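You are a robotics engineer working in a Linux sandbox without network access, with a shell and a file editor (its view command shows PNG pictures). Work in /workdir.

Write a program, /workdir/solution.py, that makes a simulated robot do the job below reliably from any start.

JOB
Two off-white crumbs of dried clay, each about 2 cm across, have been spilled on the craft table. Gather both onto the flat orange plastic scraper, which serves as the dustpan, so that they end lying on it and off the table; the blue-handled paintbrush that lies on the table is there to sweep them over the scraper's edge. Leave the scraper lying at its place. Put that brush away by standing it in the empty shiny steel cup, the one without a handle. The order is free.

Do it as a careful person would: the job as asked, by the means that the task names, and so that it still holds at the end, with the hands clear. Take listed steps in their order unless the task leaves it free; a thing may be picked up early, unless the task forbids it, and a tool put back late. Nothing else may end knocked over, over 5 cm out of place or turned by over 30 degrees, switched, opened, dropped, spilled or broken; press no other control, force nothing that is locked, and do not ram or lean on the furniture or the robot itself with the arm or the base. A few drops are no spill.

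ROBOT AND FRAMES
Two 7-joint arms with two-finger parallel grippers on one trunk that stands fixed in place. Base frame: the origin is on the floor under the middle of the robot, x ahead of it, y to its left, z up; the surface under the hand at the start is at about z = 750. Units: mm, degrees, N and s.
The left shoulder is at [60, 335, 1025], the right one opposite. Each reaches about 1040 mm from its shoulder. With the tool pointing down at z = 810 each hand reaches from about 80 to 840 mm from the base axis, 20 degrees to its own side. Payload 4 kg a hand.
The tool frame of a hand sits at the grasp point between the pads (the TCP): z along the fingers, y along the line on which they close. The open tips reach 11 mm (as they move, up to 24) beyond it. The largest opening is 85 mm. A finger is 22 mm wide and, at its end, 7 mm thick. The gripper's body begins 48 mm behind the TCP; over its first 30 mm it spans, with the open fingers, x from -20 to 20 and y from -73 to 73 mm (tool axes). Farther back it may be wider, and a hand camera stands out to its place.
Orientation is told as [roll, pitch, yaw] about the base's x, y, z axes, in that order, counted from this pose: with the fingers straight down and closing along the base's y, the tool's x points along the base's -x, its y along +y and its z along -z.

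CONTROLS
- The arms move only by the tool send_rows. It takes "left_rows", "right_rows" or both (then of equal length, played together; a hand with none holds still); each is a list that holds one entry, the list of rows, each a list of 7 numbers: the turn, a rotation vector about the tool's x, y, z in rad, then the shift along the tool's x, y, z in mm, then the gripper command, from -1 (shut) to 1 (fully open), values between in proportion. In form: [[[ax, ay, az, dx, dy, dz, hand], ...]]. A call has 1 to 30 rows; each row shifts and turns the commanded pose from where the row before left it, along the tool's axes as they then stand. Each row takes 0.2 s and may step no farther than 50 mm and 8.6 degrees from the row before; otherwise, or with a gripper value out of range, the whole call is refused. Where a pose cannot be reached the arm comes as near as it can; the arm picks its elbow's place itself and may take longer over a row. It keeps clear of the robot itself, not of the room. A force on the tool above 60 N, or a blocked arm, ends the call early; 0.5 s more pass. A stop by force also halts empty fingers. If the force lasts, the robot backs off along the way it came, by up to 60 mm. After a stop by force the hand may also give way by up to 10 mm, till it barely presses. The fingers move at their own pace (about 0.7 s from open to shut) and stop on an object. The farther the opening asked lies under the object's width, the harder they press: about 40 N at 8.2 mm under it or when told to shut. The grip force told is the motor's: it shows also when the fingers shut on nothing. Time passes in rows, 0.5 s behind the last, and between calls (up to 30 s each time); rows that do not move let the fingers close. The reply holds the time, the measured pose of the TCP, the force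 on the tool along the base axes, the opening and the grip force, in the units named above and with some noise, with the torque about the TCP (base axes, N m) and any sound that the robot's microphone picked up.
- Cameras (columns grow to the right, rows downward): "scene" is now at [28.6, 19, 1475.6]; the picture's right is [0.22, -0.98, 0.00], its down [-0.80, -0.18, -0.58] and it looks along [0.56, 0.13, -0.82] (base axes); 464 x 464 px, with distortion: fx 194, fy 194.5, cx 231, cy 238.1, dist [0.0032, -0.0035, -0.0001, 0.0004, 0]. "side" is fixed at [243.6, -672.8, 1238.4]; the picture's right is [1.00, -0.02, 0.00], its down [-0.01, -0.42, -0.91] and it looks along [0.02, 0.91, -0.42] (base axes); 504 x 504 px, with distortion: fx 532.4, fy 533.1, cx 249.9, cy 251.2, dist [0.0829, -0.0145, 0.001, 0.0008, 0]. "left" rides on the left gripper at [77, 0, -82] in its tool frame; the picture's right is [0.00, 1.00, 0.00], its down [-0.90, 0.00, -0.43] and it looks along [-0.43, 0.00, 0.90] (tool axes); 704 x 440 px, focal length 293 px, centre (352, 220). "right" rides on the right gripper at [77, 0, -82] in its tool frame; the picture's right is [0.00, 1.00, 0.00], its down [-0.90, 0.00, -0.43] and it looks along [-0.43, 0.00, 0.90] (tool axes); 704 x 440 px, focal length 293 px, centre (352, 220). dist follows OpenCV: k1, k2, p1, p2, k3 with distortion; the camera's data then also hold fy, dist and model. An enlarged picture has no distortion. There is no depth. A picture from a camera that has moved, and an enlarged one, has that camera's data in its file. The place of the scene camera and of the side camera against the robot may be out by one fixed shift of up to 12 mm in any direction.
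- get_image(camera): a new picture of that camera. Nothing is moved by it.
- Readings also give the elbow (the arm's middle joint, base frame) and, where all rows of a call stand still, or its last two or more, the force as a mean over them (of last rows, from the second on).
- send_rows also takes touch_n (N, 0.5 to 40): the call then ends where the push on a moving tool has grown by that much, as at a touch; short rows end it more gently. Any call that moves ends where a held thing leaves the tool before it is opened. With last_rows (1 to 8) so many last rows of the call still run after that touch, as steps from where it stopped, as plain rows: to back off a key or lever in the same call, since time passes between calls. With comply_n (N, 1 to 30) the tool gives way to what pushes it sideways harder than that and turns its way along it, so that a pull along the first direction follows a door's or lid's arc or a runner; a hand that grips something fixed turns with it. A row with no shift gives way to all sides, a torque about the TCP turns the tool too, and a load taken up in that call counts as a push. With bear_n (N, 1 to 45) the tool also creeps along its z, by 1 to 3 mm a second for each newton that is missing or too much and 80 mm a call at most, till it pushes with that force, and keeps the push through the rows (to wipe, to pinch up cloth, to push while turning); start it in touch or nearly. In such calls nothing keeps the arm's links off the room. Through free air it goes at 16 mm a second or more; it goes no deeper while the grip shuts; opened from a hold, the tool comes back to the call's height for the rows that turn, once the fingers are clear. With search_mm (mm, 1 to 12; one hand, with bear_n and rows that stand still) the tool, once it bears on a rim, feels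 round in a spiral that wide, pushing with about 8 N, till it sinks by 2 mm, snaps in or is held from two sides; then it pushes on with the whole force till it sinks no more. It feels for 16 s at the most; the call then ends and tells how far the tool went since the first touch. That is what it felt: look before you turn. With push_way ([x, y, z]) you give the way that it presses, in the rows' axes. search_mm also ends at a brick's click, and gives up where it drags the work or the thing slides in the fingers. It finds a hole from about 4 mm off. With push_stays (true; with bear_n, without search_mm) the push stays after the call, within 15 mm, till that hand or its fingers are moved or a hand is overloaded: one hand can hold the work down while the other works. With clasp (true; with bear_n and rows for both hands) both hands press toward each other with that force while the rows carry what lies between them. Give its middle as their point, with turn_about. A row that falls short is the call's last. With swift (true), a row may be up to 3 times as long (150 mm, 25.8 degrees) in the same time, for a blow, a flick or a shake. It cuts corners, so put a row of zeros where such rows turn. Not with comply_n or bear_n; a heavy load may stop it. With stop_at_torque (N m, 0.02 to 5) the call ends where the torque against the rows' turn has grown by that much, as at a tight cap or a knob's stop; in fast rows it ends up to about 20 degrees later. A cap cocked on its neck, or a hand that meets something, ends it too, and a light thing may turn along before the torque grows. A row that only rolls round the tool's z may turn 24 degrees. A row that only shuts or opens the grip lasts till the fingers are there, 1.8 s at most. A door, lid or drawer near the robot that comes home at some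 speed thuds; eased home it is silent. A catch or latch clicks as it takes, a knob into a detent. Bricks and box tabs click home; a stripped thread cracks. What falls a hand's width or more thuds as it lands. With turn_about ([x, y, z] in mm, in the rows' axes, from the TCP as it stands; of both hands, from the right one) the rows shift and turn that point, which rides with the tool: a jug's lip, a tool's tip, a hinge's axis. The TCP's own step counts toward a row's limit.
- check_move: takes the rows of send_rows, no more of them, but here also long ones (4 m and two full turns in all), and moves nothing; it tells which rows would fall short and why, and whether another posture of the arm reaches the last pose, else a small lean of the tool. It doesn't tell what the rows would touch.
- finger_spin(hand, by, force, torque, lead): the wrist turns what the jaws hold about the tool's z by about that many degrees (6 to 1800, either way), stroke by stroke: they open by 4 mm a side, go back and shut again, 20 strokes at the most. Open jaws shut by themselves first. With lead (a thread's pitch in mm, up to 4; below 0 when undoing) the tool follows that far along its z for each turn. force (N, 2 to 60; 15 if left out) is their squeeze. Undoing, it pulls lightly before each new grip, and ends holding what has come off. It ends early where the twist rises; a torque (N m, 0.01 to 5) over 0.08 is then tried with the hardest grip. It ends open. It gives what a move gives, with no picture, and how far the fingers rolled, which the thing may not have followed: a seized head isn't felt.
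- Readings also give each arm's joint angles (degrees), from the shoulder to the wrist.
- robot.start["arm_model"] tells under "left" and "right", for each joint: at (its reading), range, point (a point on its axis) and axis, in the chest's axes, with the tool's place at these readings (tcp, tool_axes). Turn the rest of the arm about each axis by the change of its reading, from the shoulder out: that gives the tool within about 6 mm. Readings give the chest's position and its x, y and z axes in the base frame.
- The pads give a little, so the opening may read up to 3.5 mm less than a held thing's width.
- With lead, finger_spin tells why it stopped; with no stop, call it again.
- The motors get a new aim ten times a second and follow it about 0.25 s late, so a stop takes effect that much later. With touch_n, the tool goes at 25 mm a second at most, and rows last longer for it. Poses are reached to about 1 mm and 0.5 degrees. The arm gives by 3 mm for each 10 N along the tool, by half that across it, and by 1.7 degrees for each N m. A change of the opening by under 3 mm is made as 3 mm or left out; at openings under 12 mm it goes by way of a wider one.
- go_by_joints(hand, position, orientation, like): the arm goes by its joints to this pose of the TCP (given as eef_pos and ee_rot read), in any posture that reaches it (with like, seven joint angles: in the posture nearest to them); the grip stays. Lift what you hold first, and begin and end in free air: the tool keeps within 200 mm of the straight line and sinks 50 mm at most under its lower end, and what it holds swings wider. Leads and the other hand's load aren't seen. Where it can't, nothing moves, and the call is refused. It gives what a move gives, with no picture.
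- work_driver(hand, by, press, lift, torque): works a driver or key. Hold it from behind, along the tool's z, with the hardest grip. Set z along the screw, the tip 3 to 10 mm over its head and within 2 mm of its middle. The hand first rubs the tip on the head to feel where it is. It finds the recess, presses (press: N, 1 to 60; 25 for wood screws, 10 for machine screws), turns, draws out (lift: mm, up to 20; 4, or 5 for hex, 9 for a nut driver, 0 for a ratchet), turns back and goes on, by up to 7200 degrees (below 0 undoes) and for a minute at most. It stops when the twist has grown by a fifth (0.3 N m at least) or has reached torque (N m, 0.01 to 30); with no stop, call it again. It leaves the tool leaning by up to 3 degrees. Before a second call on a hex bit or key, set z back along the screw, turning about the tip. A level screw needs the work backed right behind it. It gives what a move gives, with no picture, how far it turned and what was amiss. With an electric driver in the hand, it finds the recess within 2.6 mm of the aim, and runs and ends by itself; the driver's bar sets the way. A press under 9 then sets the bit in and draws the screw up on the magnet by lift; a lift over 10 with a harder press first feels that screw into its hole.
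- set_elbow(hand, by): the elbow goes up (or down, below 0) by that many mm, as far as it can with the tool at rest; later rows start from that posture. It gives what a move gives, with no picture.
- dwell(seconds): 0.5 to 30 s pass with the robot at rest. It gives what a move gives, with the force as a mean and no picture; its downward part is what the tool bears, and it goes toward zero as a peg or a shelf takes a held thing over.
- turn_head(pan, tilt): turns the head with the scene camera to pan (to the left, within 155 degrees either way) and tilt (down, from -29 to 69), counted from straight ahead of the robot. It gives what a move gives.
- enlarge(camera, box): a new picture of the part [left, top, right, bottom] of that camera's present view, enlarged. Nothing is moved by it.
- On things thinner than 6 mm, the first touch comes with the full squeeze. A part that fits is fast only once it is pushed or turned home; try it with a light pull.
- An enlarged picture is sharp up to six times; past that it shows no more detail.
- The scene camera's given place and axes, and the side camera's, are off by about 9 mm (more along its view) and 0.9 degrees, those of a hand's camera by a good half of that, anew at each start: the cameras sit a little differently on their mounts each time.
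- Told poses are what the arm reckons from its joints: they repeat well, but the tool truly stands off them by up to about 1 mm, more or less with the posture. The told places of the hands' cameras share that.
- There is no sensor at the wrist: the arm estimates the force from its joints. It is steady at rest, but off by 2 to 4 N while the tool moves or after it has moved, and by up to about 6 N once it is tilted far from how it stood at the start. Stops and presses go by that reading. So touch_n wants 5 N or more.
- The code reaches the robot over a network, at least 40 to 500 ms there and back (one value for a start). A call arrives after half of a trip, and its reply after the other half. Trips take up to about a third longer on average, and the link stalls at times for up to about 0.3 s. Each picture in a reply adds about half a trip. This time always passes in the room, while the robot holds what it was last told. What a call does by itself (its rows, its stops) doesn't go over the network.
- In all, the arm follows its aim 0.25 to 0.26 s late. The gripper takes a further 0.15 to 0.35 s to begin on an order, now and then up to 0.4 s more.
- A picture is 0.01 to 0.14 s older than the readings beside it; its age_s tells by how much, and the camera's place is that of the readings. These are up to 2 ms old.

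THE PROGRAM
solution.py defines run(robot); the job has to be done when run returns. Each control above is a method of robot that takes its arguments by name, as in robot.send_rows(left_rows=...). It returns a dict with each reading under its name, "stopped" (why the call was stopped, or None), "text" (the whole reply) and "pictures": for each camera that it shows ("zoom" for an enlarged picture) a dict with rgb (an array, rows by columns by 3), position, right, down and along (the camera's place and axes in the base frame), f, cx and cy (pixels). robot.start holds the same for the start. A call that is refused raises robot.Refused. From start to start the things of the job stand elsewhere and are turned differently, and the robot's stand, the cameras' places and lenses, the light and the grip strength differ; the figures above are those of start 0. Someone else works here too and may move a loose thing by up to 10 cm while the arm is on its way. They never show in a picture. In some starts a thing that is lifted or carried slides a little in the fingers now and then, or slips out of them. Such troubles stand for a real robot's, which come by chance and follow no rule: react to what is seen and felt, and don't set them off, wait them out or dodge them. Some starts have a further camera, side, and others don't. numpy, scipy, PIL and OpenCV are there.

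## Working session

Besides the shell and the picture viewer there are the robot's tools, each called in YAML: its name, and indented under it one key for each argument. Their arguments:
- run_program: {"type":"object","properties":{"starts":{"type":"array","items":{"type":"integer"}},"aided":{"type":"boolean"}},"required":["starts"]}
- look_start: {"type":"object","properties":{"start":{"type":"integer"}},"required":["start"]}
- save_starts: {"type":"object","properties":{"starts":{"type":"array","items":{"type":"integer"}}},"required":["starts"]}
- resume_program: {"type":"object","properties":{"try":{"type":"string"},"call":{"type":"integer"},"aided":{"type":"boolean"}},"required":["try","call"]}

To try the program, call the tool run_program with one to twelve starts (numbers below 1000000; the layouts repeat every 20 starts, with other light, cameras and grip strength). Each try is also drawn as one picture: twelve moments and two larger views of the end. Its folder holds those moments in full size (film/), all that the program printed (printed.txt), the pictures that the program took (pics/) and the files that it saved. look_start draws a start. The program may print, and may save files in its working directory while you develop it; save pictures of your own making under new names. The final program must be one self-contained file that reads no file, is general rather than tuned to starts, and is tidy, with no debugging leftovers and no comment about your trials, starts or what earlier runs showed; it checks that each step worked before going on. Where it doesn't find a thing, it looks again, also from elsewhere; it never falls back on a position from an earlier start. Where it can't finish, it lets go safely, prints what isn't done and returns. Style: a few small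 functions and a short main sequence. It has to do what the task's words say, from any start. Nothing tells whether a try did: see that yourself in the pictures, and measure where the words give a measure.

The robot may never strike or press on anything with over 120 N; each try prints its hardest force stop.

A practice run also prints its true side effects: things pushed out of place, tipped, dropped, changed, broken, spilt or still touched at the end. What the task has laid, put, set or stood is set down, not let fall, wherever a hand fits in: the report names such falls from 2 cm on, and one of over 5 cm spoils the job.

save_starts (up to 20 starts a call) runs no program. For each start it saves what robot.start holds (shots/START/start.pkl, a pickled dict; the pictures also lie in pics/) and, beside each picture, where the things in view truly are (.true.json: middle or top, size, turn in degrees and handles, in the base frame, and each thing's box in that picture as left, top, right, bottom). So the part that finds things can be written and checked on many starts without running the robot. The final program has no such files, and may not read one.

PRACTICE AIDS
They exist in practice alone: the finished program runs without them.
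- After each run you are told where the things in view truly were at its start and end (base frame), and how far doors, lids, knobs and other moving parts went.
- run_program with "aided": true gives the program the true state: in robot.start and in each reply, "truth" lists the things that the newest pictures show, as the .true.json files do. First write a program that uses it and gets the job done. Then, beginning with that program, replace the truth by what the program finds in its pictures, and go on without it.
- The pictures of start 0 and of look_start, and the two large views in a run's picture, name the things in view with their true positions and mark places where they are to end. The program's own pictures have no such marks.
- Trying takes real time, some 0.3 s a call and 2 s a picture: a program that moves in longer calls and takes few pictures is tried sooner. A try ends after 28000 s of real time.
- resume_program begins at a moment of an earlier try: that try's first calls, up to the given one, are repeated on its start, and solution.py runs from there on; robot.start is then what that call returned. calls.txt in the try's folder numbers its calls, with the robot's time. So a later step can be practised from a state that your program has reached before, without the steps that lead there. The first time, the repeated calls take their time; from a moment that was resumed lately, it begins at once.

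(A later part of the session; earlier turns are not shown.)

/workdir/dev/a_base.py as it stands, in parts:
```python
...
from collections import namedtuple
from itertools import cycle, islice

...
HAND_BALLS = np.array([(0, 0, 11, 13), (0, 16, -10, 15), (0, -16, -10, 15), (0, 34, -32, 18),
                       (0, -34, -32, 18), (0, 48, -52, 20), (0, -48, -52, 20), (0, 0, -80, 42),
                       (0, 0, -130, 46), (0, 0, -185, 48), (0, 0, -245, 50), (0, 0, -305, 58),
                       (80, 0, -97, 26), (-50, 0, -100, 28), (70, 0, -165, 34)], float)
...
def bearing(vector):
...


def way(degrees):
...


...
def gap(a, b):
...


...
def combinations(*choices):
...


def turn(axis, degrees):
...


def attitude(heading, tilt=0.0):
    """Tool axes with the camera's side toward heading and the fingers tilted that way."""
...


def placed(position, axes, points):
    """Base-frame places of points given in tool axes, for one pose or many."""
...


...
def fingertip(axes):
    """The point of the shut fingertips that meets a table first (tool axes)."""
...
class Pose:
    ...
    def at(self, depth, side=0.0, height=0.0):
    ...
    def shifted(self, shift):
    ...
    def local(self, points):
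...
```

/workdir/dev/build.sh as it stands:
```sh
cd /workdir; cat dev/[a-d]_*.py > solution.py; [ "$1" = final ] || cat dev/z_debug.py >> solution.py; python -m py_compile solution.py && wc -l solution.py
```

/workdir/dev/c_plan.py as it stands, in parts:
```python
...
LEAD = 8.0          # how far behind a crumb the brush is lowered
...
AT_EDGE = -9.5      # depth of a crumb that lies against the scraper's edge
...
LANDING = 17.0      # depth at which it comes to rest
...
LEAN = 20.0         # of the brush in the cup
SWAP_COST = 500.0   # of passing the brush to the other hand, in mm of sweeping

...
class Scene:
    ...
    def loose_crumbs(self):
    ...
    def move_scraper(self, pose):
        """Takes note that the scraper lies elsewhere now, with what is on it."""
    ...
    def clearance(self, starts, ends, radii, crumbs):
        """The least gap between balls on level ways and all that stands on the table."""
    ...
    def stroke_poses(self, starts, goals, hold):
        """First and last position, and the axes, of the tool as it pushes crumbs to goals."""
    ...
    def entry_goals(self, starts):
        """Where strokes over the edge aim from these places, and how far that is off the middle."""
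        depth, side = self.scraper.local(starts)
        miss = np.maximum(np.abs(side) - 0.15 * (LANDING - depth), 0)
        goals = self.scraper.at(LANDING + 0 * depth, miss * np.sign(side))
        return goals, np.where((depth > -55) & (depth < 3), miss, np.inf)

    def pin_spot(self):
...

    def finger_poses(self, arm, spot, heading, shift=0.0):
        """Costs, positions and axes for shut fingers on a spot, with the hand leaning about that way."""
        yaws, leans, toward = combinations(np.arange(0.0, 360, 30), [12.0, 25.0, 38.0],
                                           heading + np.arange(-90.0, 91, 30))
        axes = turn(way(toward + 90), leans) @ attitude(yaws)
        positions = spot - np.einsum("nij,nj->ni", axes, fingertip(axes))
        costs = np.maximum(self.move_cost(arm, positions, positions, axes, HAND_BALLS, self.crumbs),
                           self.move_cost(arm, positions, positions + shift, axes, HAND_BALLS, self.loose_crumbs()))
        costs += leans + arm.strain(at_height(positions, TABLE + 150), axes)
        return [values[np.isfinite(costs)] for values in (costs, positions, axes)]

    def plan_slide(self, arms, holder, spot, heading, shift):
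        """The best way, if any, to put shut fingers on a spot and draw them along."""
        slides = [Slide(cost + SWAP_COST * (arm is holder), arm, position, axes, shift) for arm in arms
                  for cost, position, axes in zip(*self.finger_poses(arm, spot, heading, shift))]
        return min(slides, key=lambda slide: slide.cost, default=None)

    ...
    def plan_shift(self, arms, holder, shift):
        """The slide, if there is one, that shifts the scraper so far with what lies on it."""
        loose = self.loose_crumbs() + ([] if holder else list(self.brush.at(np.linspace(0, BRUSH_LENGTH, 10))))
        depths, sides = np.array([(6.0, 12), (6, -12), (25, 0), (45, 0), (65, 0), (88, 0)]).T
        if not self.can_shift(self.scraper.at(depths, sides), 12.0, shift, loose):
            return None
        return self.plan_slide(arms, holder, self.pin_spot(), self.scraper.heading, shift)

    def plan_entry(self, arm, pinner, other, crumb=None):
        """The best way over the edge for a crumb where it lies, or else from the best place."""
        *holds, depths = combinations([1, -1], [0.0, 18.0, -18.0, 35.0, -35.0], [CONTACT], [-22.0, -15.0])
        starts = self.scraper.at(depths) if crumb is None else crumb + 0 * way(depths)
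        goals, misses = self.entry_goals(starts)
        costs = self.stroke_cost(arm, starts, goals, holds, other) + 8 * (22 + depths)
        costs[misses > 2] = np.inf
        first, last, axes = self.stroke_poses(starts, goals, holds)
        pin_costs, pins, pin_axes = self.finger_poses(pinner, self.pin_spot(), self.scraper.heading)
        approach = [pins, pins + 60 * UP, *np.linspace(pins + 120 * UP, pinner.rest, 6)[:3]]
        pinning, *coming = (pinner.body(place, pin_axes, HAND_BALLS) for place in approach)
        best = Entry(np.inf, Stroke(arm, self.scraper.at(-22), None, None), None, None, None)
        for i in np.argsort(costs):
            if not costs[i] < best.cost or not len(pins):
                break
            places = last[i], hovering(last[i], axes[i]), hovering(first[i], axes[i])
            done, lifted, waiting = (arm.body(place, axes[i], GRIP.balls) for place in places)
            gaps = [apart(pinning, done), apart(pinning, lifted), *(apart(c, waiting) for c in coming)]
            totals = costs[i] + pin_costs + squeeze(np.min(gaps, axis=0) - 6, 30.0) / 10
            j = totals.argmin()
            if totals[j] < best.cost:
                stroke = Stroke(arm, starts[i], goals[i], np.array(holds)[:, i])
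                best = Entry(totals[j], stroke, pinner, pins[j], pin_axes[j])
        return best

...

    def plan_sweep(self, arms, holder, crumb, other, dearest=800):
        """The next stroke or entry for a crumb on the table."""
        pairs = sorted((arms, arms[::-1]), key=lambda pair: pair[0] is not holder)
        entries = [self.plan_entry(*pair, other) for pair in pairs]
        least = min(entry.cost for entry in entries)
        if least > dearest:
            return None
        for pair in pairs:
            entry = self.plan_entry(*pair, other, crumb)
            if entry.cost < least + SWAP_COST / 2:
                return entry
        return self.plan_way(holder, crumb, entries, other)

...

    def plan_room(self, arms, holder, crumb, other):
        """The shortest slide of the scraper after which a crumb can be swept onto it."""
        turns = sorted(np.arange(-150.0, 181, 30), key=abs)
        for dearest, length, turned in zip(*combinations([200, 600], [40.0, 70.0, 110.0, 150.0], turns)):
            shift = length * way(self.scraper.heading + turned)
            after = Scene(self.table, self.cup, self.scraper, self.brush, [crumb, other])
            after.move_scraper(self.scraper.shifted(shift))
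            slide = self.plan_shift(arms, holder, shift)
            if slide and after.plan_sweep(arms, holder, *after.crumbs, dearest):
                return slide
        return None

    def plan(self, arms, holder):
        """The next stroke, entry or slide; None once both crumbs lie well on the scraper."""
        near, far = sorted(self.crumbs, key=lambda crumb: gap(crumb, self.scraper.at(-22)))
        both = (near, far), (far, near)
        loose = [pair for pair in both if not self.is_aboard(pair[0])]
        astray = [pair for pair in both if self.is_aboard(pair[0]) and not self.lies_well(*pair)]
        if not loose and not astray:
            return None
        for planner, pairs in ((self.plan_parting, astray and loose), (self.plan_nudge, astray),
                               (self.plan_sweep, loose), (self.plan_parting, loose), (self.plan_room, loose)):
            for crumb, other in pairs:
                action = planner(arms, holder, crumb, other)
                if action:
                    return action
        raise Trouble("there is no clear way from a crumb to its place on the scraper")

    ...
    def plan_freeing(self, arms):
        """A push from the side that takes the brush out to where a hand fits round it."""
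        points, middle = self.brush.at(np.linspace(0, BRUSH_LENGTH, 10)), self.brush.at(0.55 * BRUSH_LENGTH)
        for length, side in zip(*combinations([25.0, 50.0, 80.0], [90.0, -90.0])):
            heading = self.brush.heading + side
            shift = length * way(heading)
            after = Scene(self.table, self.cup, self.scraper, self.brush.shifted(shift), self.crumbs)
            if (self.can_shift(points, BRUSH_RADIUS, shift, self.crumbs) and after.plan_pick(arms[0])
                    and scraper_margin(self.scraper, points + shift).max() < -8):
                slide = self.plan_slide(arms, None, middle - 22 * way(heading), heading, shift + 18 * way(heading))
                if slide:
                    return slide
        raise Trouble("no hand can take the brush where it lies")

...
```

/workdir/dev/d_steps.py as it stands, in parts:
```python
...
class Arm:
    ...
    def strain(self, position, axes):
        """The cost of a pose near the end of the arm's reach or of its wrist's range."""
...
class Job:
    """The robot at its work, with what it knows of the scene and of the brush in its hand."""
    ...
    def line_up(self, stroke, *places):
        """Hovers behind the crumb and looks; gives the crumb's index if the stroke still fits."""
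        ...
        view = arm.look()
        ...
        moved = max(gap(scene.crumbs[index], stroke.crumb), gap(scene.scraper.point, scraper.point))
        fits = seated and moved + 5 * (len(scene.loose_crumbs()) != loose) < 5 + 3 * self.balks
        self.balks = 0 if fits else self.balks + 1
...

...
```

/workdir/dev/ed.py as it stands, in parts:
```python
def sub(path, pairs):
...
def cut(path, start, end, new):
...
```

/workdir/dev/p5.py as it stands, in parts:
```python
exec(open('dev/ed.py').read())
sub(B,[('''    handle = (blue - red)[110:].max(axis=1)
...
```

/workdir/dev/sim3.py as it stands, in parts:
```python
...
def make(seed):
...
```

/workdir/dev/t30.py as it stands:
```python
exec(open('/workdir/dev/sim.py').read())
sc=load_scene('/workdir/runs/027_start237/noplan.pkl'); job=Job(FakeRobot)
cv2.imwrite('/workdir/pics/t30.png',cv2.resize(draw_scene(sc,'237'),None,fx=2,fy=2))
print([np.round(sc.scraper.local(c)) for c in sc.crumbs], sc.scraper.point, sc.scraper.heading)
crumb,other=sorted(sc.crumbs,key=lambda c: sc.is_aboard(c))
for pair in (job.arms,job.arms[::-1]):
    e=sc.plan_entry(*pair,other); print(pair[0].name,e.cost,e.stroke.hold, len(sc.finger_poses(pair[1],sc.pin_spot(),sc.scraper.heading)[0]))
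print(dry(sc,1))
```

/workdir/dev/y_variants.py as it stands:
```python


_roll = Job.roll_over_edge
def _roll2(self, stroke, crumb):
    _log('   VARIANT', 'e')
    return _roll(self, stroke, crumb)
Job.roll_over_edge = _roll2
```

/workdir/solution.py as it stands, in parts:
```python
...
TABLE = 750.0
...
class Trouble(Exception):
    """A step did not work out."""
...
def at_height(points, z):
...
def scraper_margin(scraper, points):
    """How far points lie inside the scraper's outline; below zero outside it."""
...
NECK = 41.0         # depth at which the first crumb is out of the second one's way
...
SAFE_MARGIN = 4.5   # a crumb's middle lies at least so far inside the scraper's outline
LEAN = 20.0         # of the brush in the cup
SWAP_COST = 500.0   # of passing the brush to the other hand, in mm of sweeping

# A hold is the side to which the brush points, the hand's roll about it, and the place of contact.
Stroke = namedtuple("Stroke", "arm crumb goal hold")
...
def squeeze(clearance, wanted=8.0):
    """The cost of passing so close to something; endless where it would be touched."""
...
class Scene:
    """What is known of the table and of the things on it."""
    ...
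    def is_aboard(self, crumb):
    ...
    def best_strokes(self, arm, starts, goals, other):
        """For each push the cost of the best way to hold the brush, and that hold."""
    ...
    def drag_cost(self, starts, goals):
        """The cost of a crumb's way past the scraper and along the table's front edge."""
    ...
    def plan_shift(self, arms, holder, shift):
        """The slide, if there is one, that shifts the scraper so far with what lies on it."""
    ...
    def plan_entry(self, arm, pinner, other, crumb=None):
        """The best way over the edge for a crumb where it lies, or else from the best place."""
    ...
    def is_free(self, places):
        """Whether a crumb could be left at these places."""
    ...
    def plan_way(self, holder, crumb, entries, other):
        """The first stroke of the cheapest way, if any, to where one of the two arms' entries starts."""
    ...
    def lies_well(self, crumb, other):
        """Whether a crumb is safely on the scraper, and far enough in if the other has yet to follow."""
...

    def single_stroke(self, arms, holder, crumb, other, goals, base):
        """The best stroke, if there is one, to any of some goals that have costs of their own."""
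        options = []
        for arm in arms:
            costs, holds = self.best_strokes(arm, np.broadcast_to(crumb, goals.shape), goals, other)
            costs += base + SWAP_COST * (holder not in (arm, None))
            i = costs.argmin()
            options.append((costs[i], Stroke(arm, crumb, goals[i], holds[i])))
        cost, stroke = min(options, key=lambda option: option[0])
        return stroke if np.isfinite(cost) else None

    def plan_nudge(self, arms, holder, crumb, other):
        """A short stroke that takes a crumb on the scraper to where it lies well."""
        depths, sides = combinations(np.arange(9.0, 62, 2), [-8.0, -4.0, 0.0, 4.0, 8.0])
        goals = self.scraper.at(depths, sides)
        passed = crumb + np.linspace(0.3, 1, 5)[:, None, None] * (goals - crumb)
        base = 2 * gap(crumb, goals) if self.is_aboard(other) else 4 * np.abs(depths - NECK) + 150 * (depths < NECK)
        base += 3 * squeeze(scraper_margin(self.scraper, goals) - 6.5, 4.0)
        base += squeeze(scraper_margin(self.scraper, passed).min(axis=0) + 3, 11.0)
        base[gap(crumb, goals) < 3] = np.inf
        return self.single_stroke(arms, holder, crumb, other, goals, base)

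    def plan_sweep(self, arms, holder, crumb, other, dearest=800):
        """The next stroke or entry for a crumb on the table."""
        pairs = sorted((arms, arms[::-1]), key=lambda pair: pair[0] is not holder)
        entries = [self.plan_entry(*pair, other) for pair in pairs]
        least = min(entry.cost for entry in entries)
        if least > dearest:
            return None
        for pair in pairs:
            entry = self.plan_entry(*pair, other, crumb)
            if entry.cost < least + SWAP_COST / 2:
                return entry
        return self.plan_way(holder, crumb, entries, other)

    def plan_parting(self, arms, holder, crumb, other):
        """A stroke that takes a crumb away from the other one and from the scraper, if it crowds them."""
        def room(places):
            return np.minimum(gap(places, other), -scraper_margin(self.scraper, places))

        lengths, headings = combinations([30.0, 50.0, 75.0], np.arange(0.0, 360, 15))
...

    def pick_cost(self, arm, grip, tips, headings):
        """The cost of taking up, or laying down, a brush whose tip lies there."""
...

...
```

View /workdir/pics/t30.png

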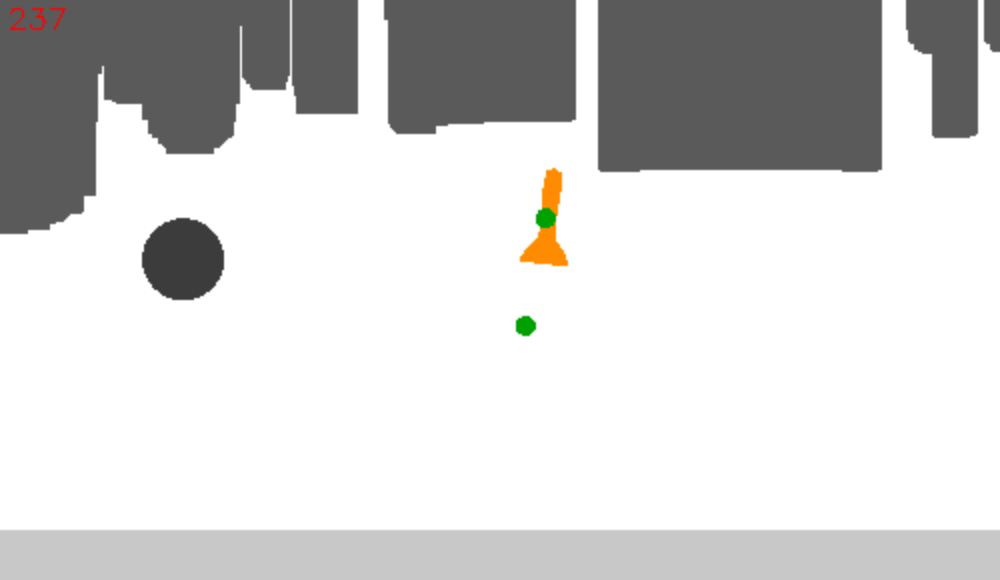

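```bash
cd /workdir && ls runs/027_start237 runs/027_start237/film | head -40; ls runs/027_start237/pics | wc -l
```

```text
runs/027_start237:
calls.txt
film
film.png
log.txt
looks.pkl
noplan.pkl
pics
printed.txt
scene.pkl
solution.py

runs/027_start237/film:
00_0s.png
01_32s.png
02_77s.png
03_103s.png
04_152s.png
05_199s.png
06_298s.png
07_368s.png
08_511s.png
09_640s.png
10_852s.png
11_902s.png
256
```

```bash
cd /workdir && cat >> dev/t30.py <<'E'
for d in (38,42,46,50,54):
    sc.crumbs=[crumb,sc.scraper.at(d,3)]
    print(d,[len(sc.finger_poses(a,sc.pin_spot(),sc.scraper.heading)[0]) for a in job.arms])
sc.crumbs=[crumb,crumb]
print([len(sc.finger_poses(a,sc.pin_spot(),sc.scraper.heading)[0]) for a in job.arms])
for arm in job.arms:
  for dep in (70,76,83):
    spot=sc.scraper.at(dep,0,2)
    yaws, leans, toward = combinations(np.arange(0.0, 360, 30), [0,12.0, 25.0, 38.0], sc.scraper.heading + np.arange(-180.0, 180, 30))
    axes = turn(way(toward + 90), leans) @ attitude(yaws)
    positions = spot - np.einsum("nij,nj->ni", axes, fingertip(axes))
    pts=placed(positions,axes,HAND_BALLS)
    cl=sc.clearance(pts,pts,HAND_BALLS[:,3],[]); st=arm.strain(positions,axes)
    ok=np.isfinite(st)
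    print(arm.name,dep)
    for L in (0,12,25,38):
        print('  ',L,[int(np.max(np.where(ok,cl,-99)[(leans==L)&(toward==t)])) for t in np.unique(toward)])
E
python dev/t30.py; sed -n '/^class Table/,/^def [a-z_]*(/p' dev/b_see.py
```

```text
[array([-64.,  11.]), array([46.,  3.])] [455.  -44.8 750. ] -6.3
left inf None 0
right inf None 0
(False, '1.1s there is no clear wa')
38 [0, 0]
42 [0, 0]
46 [0, 0]
50 [0, 0]
54 [0, 0]
[0, 0]
left 70
   0 [4, 4, 4, 4, 4, 4, 4, 4, 4, 4, 4, 4]
   12 [16, 14, 3, -8, -14, -11, -3, 4, 8, 10, 10, 13]
   25 [29, 22, 7, -16, -99, -99, -99, -22, -4, 10, 26, 28]
   38 [37, 33, 14, -99, -99, -99, -99, -99, -24, 2, 34, 39]
left 76
   0 [2, 2, 2, 2, 2, 2, 2, 2, 2, 2, 2, 2]
   12 [10, 8, -1, -12, -16, -14, -6, 0, 2, 6, 8, 8]
   25 [28, 22, 1, -22, -99, -99, -99, -24, -10, 4, 20, 25]
   38 [32, 28, 8, -99, -99, -99, -99, -99, -28, 1, 28, 38]
left 83
   0 [0, 0, 0, 0, 0, 0, 0, 0, 0, 0, 0, 0]
   12 [6, 0, -6, -16, -16, -14, -10, -6, -4, -2, 4, 8]
   25 [24, 18, -4, -24, -99, -99, -99, -25, -18, -4, 14, 21]
   38 [31, 22, -8, -99, -99, -99, -99, -99, -36, -6, 20, 33]
right 70
   0 [4, 4, 4, 4, 4, 4, 4, 4, 4, 4, 4, 4]
   12 [16, 14, 3, -8, -14, -11, -3, 4, 8, 10, 10, 13]
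   25 [29, -99, 7, -16, -24, -26, -24, -22, -4, 10, 22, 28]
   38 [37, 33, 14, -16, -40, -40, -41, -99, -99, 2, 32, 39]
right 76
   0 [2, 2, 2, 2, 2, 2, 2, 2, 2, 2, 2, 2]
   12 [10, 8, -1, -12, -16, -14, -6, 0, 2, 6, 8, 8]
   25 [28, -99, 1, -22, -24, -26, -24, -24, -10, 4, 16, 25]
   38 [32, 28, 8, -20, -42, -40, -99, -99, -99, 1, 26, 38]
right 83
   0 [0, 0, 0, 0, 0, 0, 0, 0, 0, 0, 0, 0]
   12 [6, 0, -6, -16, -16, -14, -10, -6, -4, -2, 4, 8]
   25 [24, -99, -4, -24, -26, -26, -24, -25, -18, -4, 10, 21]
   38 [31, 22, 1, -24, -42, -40, -99, -99, -99, -6, 20, 33]
class Table:
    """The clear part of the table: from its front edge to the other things that stand on it."""
    CELL = 2.0
    XS, YS = np.arange(140.0, 720, CELL), np.arange(-640.0, 640, CELL)

    def __init__(self, views, cup, brush, scraper):
        grid = plane(self.XS, self.YS, TABLE)
        known = ((off_line(grid, brush.point, brush.at(BRUSH_LENGTH)) < 16)
                 | (scraper_margin(scraper, grid) > -10) | (gap(grid, cup) < CUP_RADIUS + 14))
        nearest = np.argmin([np.abs(self.YS - view.position[1]) for view in views], axis=0)
        edges = np.zeros(known.shape, bool)
        for index, view in enumerate(views):
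            colours = cv2.blur(view.colours(grid), (3, 1))
            step = np.abs(np.roll(colours, 1, 0) - np.roll(colours, -1, 0)).max(axis=2)
            hidden = cv2.dilate(behind_cup(view, cup, grid).astype(np.uint8), np.ones((7, 7))) > 0
            edges |= (step > 0.12) & (nearest == index) & view.sees(grid) & ~known & ~hidden
        middle = views[0].position[0]
        share = edges[:, np.abs(self.YS) < 450].mean(axis=1) * (self.XS < middle)
        self.front = float(self.XS[np.flatnonzero(share > 0.6 * share.max())[-1]] - 2)
        far = np.where(edges & (grid[..., 0] > middle), grid[..., 0], self.XS[-1]).min(axis=0)
        clear = grid[..., 0] < grey_closing(far, 17) + 2
        clear[:, [0, -1]] = False
        self.distances = cv2.distanceTransform(clear.astype(np.uint8), cv2.DIST_L2, 5) * self.CELL

    def room(self, points):
        """Distance from points to the other things on the table."""
        cells = np.rint((points[..., :2] - (self.XS[0], self.YS[0])) / self.CELL).astype(int)
        cells = np.clip(cells, 0, np.array(self.distances.shape) - 1)
        return self.distances[cells[..., 0], cells[..., 1]]


def brush_marks(view, position, axes):
```

View /workdir/runs/027_start237/film/03_103s.png

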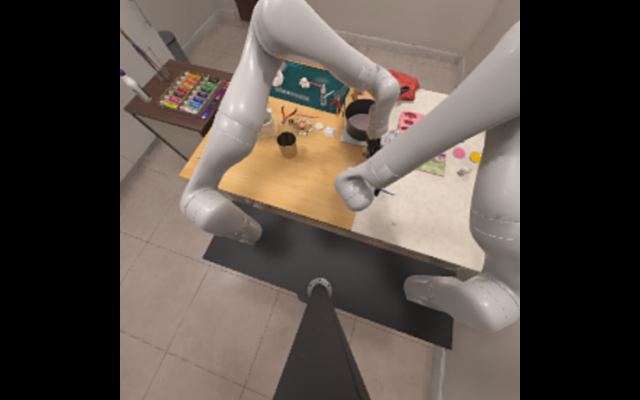

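```bash
cd /workdir && cat dev/ed.py && cp -r dev/[a-d]_*.py old/ && cat > /tmp/e1.py <<'E'
exec(open('dev/ed.py').read())
sub(P,[
('''    def finger_poses(self, arm, spot, heading, shift=0.0):
        """Costs, positions and axes for shut fingers on a spot, with the hand leaning about that way."""
        yaws, leans, toward = combinations(np.arange(0.0, 360, 30), [12.0, 25.0, 38.0],
                                           heading + np.arange(-90.0, 91, 30))
''','''    def finger_poses(self, arm, spot, leanings, shift=0.0):
        """Costs, positions and axes for shut fingers on a spot, with the hand leaning one of these ways."""
        yaws, leans, toward = combinations(np.arange(0.0, 360, 30), [12.0, 25.0, 38.0], leanings)
'''),
('''    def plan_slide(self, arms, holder, spot, heading, shift):''','''    def plan_slide(self, arms, holder, spot, leanings, shift):'''),
('''self.finger_poses(arm, spot, heading, shift))]''','''self.finger_poses(arm, spot, leanings, shift))]'''),
('''self.pin_spot(), self.scraper.heading, shift)''','''self.pin_spot(), np.arange(0.0, 360, 30), shift)'''),
('''        pin_costs, pins, pin_axes = self.finger_poses(pinner, self.pin_spot(), self.scraper.heading)''',
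 '''        pin_costs, pins, pin_axes = self.finger_poses(pinner, self.pin_spot(), self.scraper.heading + FAN)'''),
('''middle - 22 * way(heading), heading, shift + 18 * way(heading))''','''middle - 22 * way(heading), heading + FAN, shift + 18 * way(heading))'''),
('''SWAP_COST = 500.0 ''','''FAN = np.arange(-90.0, 91, 30)  # the ways in which a hand may lean, about a wanted one
SWAP_COST = 500.0 '''),
('''        """Where strokes over the edge aim from these places, and how far that is off the middle."""
        depth, side = self.scraper.local(starts)
        miss = np.maximum(np.abs(side) - 0.15 * (LANDING - depth), 0)
''','''        """Where strokes over the edge aim from these places, and how far that is off the middle."""
        depth, side = self.scraper.local(starts)
        miss = np.maximum(np.abs(side) - 0.15 * (LANDING - depth), 0)
'''),
])
E
python /tmp/e1.py; grep -n "entry_goals" dev/[a-d]_*.py
```

```text
def sub(path, pairs):
    s=open(path).read()
    for a,b in pairs:
        assert s.count(a)==1,(path,a,s.count(a))
        s=s.replace(a,b)
    open(path,'w').write(s)
def cut(path, start, end, new):
    s=open(path).read(); i=s.index(start); j=s.index(end,i) if end else len(s)
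    open(path,'w').write(s[:i]+new+s[j:])
A,B,P,D,Z=['/workdir/dev/'+n+'.py' for n in ('a_base','b_see','c_plan','d_steps','z_debug')]
dev/c_plan.py:172:    def entry_goals(self, starts):
dev/c_plan.py:216:        goals, misses = self.entry_goals(starts)
dev/d_steps.py:477:        if scene.entry_goals(scene.crumbs[index])[1] > 5 or gap(position, entry.position) > 8:
dev/d_steps.py:486:        goal, _ = self.scene.entry_goals(crumb)
```

```bash
cd /workdir && cat > /tmp/e2.py <<'E'
exec(open('dev/ed.py').read())
sub(P,[
('''np.where((depth > -55) & (depth < 3), miss, np.inf)''','''np.where((depth > -55) & (depth < 13), miss, np.inf)'''),
('''    def plan_sweep(self, arms, holder, crumb, other, dearest=800):''','''    def plan_sweep(self, arms, holder, crumb, other, dearest=300):'''),
('''    def plan_room(self, arms, holder, crumb, other):
        """The shortest slide of the scraper after which a crumb can be swept onto it."""
        turns = sorted(np.arange(-150.0, 181, 30), key=abs)
        for dearest, length, turned in zip(*combinations([200, 600], [40.0, 70.0, 110.0, 150.0], turns)):
''','''    def plan_room(self, arms, holder, crumb, other, dearest=200):
        """The shortest slide of the scraper after which a crumb can be swept onto it."""
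        turns = sorted(np.arange(-150.0, 181, 30), key=abs)
        for length, turned in zip(*combinations([40.0, 70.0, 110.0, 150.0], turns)):
'''),
('''                               (self.plan_sweep, loose), (self.plan_parting, loose), (self.plan_room, loose)):
''','''                               (self.plan_sweep, loose), (self.plan_parting, loose), (self.plan_room, loose),
                               (partial(self.plan_sweep, dearest=800), loose),
                               (partial(self.plan_room, dearest=600), loose)):
'''),
])
sub(A,[('from itertools import','from functools import partial\nfrom itertools import')])
sub(D,[
('''(len(scene.loose_crumbs()) != loose)''','''(len(scene.loose_crumbs()) > loose)'''),
('''        goal, _ = self.scene.entry_goals(crumb)
        first, last, axes = self.scene.stroke_poses(crumb, goal, stroke.hold)
        forward = way(bearing(last - first))
        at_edge = first + forward * (LEAD + AT_EDGE - self.scene.scraper.local(crumb)[0])
''','''        depth, side = self.scene.scraper.local(crumb)
        depth = min(depth, 0.0)     # one that stands up on the edge looks farther in than it is
        start = self.scene.scraper.at(depth, side)
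        goal, _ = self.scene.entry_goals(start)
        first, last, axes = self.scene.stroke_poses(start, goal, stroke.hold)
        forward = way(bearing(last - first))
        at_edge = first + forward * (LEAD + AT_EDGE - depth)
'''),
])
E
python /tmp/e2.py; python dev/t30.py | head -4; python dev/sim.py
```

```text
[array([-64.,  11.]), array([46.,  3.])] [455.  -44.8 750. ] -6.3
left inf None 0
right inf None 0
(True, '0.4s <l -23,-32>.E105/-18.')
0 True 1.5s (r 63/0)[r]...E157...../30E169
1 True 1.6s (r 63/0)[r].../-30E261/-35./30.../30./-30E273/-35
2 True 0.8s {l -42,-8}(l 63/0)[l]....E74.....E86
3 True 1.1s (r 140/20)[r]....E84.....E96
4 True 0.8s (r 115/0)[r]..E163....../30E175
5 True 0.8s (r 63/0)[r]..E74...E86
6 True 0.7s (r 115/0)[l]..E69....E81
7 True 0.4s (l 63/0)[l]../30E128/-35./-30./30./-30.../-30E139/-35
8 True 1.2s (r 63/0)[r].E78..E90
9 True 0.8s (r 63/0)[r]..E86...E98
10 True 0.7s (r 87/0)[l]..E83../-30...E95
11 True 0.5s (r 63/0)[r].E248/-18...E254/-18
12 True 0.7s (r 87/0)[l].../-30E83/-18./-30./30..../-30E95/-18
13 True 0.9s (r 63/0)[r].E75.....E87
14 True 0.8s (r 63/0)[r].E94/18.....E105/18
15 True 0.6s (l 63/0)[l]../30E111/-35./-30.../-30E123/-35
16 True 1.0s <l -69,10>(r 115/0)[r]./-30..E92../30...E104
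17 True 0.3s (r 63/0)[r].E216/-35../30..E228/-35
18 True 1.3s (r 63/0)[r]..E90../30.E102
19 True 1.3s (r 63/0)[r]....E68../-30.....E80
```

```bash
cd /workdir && cat > dev/t31.py <<'E'
exec(open('/workdir/dev/sim3.py').read())
for seed in eval(sys.argv[1]):
    sc=make(seed); job=Job(FakeRobot); holder=None; print('seed',seed,sc.scraper.point,sc.scraper.heading)
    for k in range(int(sys.argv[2])):
        try: a=sc.plan(job.arms,holder)
        except Trouble as e: print(e); break
        if a is None: break
        if isinstance(a,Slide): print('slide',a.shift); sc.move_scraper(sc.scraper.shifted(a.shift)); continue
        s=a.stroke if isinstance(a,Entry) else a; holder=s.arm
        i=int(np.argmin([gap(c,s.crumb) for c in sc.crumbs]))
        sc.crumbs[i]=sc.scraper.at(15,1) if isinstance(a,Entry) else s.goal
        print('  ','E%d'%a.cost if isinstance(a,Entry) else '.',s.arm.name[0],s.hold,*['(%.0f,%.0f)'%sc.scraper.local(c) for c in sc.crumbs])
E
python dev/t31.py 216,272,329 16
```

```text
seed 216 [634.7 -60.2 750. ] 241.18197931832668
slide [-34.2 -20.7   0. ]
   . l [-1.  0. 21.] (230,-6) (-37,-101)
   . l [ 1.  0. 21.] (230,-6) (-22,0)
   E156 l [ 1.  0. 21.] (230,-6) (15,1)
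   . l [ 1.  0. 21.] (230,-6) (17,4)
   . l [ 1. 30. 21.] (230,-6) (21,0)
   . l [-1.  0. 21.] (230,-6) (17,4)
   . l [ 1. 30. 21.] (230,-6) (21,0)
   . l [-1.  0. 21.] (230,-6) (17,4)
   . l [ 1. 30. 21.] (230,-6) (21,0)
   . l [-1.  0. 21.] (230,-6) (17,4)
   . l [ 1. 30. 21.] (230,-6) (21,0)
   . l [-1.  0. 21.] (230,-6) (17,4)
   . l [ 1. 30. 21.] (230,-6) (21,0)
   . l [-1.  0. 21.] (230,-6) (17,4)
   . l [ 1. 30. 21.] (230,-6) (21,0)
seed 272 [ 462.3 -236.   750. ] 235.27035754714038
slide [-36.2 -17.1   0. ]
   . l [ 1.  0. 21.] (-230,-151) (-44,-48)
   . l [ 1.  0. 21.] (-230,-151) (-22,0)
   E86 l [  1. -18.  21.] (-230,-151) (15,1)
   . l [  1. -30.  21.] (-230,-151) (41,-0)
   . l [ 1. 30. 21.] (-181,-120) (41,-0)
   . l [ 1.  0. 21.] (-92,-59) (41,-0)
   . l [ 1.  0. 21.] (-22,0) (41,-0)
   E98 l [  1. -18.  21.] (15,1) (41,-0)
seed 329 [ 499.2 -196.1  750. ] 68.54366859533374
   . r [ 1.  0. 21.] (262,238) (-27,43)
   . r [ 1.  0. 21.] (262,238) (-22,-0)
   E115 r [-1. 35. 21.] (262,238) (15,1)
   . r [ 1.  0. 21.] (262,238) (15,-4)
   . r [ -1. -30.  21.] (262,238) (17,0)
   . r [ 1.  0. 21.] (262,238) (17,-4)
   . r [ -1. -30.  21.] (262,238) (19,-0)
   . r [  1. -30.  21.] (262,238) (17,-4)
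   . r [ -1. -30.  21.] (262,238) (19,-0)
   . r [  1. -30.  21.] (262,238) (17,-4)
   . r [ -1. -30.  21.] (262,238) (19,-0)
   . r [  1. -30.  21.] (262,238) (17,-4)
   . r [ -1. -30.  21.] (262,238) (19,-0)
   . r [  1. -30.  21.] (262,238) (17,-4)
   . r [ -1. -30.  21.] (262,238) (19,-0)
   . r [  1. -30.  21.] (262,238) (17,-4)
```

```bash
cd /workdir && cat > /tmp/e3.py <<'E'
exec(open('dev/ed.py').read())
cut(P,'    def single_stroke(','    def pick_cost(','''    def single_stroke(self, arms, holder, crumb, other, goals, base):
        """The best stroke, if there is one, to any of some goals that have costs of their own."""
        options = []
        for arm in arms:
            costs, holds = self.best_strokes(arm, np.broadcast_to(crumb, goals.shape), goals, other)
            costs += base + SWAP_COST * (holder not in (arm, None))
            i = costs.argmin()
            options.append((costs[i], Stroke(arm, crumb, goals[i], holds[i])))
        cost, stroke = min(options, key=lambda option: option[0])
        return stroke if np.isfinite(cost) else None

    def plan_nudge(self, arms, holder, crumb, other):
        """A short stroke that takes a crumb on the scraper toward where it lies well."""
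        depths, sides = combinations(np.arange(9.0, 62, 2), [-8.0, -4.0, 0.0, 4.0, 8.0])
        goals = self.scraper.at(depths, sides)
        passed = crumb + np.linspace(0.3, 1, 5)[:, None, None] * (goals - crumb)
        if self.is_aboard(other):
            base = 2 * gap(crumb, goals)
        else:
            base = 4 * np.abs(depths - NECK) + 150 * (depths < NECK)
        if scraper_margin(self.scraper, crumb) > SAFE_MARGIN:
            base[depths < self.scraper.local(crumb)[0] + 6] = np.inf
        base += 3 * squeeze(scraper_margin(self.scraper, goals) - 6.5, 4.0)
        base += squeeze(scraper_margin(self.scraper, passed).min(axis=0) + 3, 11.0)
        base[gap(crumb, goals) < 3] = np.inf
        return self.single_stroke(arms, holder, crumb, other, goals, base)

    def plan_sweep(self, arms, holder, crumb, other, dearest=ROOMY):
        """The next stroke or entry for a crumb, unless its entry would cost more than dearest."""
        if self.is_aboard(crumb):
            return self.plan_nudge(arms, holder, crumb, other)
        pairs = sorted((arms, arms[::-1]), key=lambda pair: pair[0] is not holder)
        entries = [self.plan_entry(*pair, other) for pair in pairs]
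        least = min(entry.cost for entry in entries)
        if least > dearest:
            return None
        for pair in pairs:
            entry = self.plan_entry(*pair, other, crumb)
            if entry.cost < least + SWAP_COST / 2:
                return entry
        return self.plan_way(holder, crumb, entries, other)

    def plan_parting(self, arms, holder, crumb, other):
        """A stroke that takes a crumb away from the other one and from the scraper, if it crowds them."""
        def room(places):
            return np.minimum(gap(places, other), -scraper_margin(self.scraper, places))

        lengths, headings = combinations([30.0, 50.0, 75.0], np.arange(0.0, 360, 15))
        goals = at_height(crumb, TABLE) + lengths[:, None] * way(headings)
        base = lengths + self.drag_cost(crumb, goals) + squeeze(room(goals) - room(crumb) - 12, 25.0)
        base[~self.is_free(goals) | (room(crumb) > 45)] = np.inf
        return self.single_stroke(arms, holder, crumb, other, goals, base)

    def plan_room(self, arms, holder, crumb, other, dearest=ROOMY):
        """The shortest slide of the scraper after which a crumb can be swept with some room to spare."""
        turns = sorted(np.arange(-150.0, 181, 30), key=abs)
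        for length, turned in zip(*combinations([40.0, 70.0, 110.0, 150.0], turns)):
            shift = length * way(self.scraper.heading + turned)
            after = Scene(self.table, self.cup, self.scraper, self.brush, [crumb, other])
            after.move_scraper(self.scraper.shifted(shift))
            slide = self.plan_shift(arms, holder, shift)
            if slide and after.plan_sweep(arms, holder, *after.crumbs, 0.7 * dearest):
                return slide
        return None

    def plan(self, arms, holder):
        """The next stroke, entry or slide; None once both crumbs lie well on the scraper."""
        near, far = sorted(self.crumbs, key=lambda crumb: gap(crumb, self.scraper.at(-22)))
        both = (near, far), (far, near)
        loose = [pair for pair in both if not self.is_aboard(pair[0])]
        astray = [pair for pair in both if self.is_aboard(pair[0]) and not self.lies_well(*pair)]
        if not loose and not astray:
            return None
        for planner, pairs in ((self.plan_parting, astray and loose), (self.plan_sweep, astray),
                               (self.plan_room, astray), (self.plan_sweep, loose),
                               (self.plan_parting, loose), (self.plan_room, loose),
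                               (partial(self.plan_sweep, dearest=TIGHT), loose),
                               (partial(self.plan_room, dearest=TIGHT), loose)):
            for crumb, other in pairs:
                action = planner(arms, holder, crumb, other)
                if action:
                    return action
        raise Trouble("there is no clear way from a crumb to its place on the scraper")

''')
sub(P,[('''# of passing the brush to the other hand, in mm of sweeping
''','''# of passing the brush to the other hand, in mm of sweeping
ROOMY, TIGHT = 300.0, 800.0     # costs up to which a sweep over the edge is easy, and still possible
''')])
E
python /tmp/e3.py; python dev/t31.py 216,272,329 16; sh dev/build.sh; cat dev/y_variants.py >> solution.py
```

```text
seed 216 [634.7 -60.2 750. ] 241.18197931832668
slide [-34.2 -20.7   0. ]
   . l [-1.  0. 21.] (230,-6) (-37,-101)
   . l [ 1.  0. 21.] (230,-6) (-22,0)
   E156 l [ 1.  0. 21.] (230,-6) (15,1)
   . l [1. 0. 9.] (230,-6) (41,-0)
   . l [ -1. -30.  21.] (156,-77) (41,-0)
   . l [-1.  0. 21.] (75,-80) (41,-0)
   . l [-1.  0. 21.] (-26,-48) (41,-0)
   . l [ 1.  0. 21.] (-22,0) (41,-0)
   E168 l [ 1.  0. 21.] (15,1) (41,-0)
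seed 272 [ 462.3 -236.   750. ] 235.27035754714038
slide [-36.2 -17.1   0. ]
   . l [ 1.  0. 21.] (-230,-151) (-44,-48)
   . l [ 1.  0. 21.] (-230,-151) (-22,0)
   E86 l [  1. -18.  21.] (-230,-151) (15,1)
   . l [  1. -30.  21.] (-230,-151) (41,-0)
   . l [ 1. 30. 21.] (-181,-120) (41,-0)
   . l [ 1.  0. 21.] (-92,-59) (41,-0)
   . l [ 1.  0. 21.] (-22,0) (41,-0)
   E98 l [  1. -18.  21.] (15,1) (41,-0)
seed 329 [ 499.2 -196.1  750. ] 68.54366859533374
   . r [ 1.  0. 21.] (262,238) (-27,43)
   . r [ 1.  0. 21.] (262,238) (-22,-0)
   E115 r [-1. 35. 21.] (262,238) (15,1)
   . r [-1. 30. 21.] (262,238) (23,0)
   . r [-1. 30.  9.] (262,238) (41,-0)
   . r [ 1.  0. 21.] (151,250) (41,-0)
   . r [ 1.  0. 21.] (64,177) (41,-0)
   . r [ 1.  0. 21.] (-23,104) (41,-0)
   . r [ 1.  0. 21.] (-22,-0) (41,-0)
   E127 r [-1. 35. 21.] (15,1) (41,-0)
1614 solution.py
```

```bash
cd /workdir && (nohup python dev/sim3.py 200 390 > dev/sim3.out 2>&1 &)
```

```text
(no output)
```

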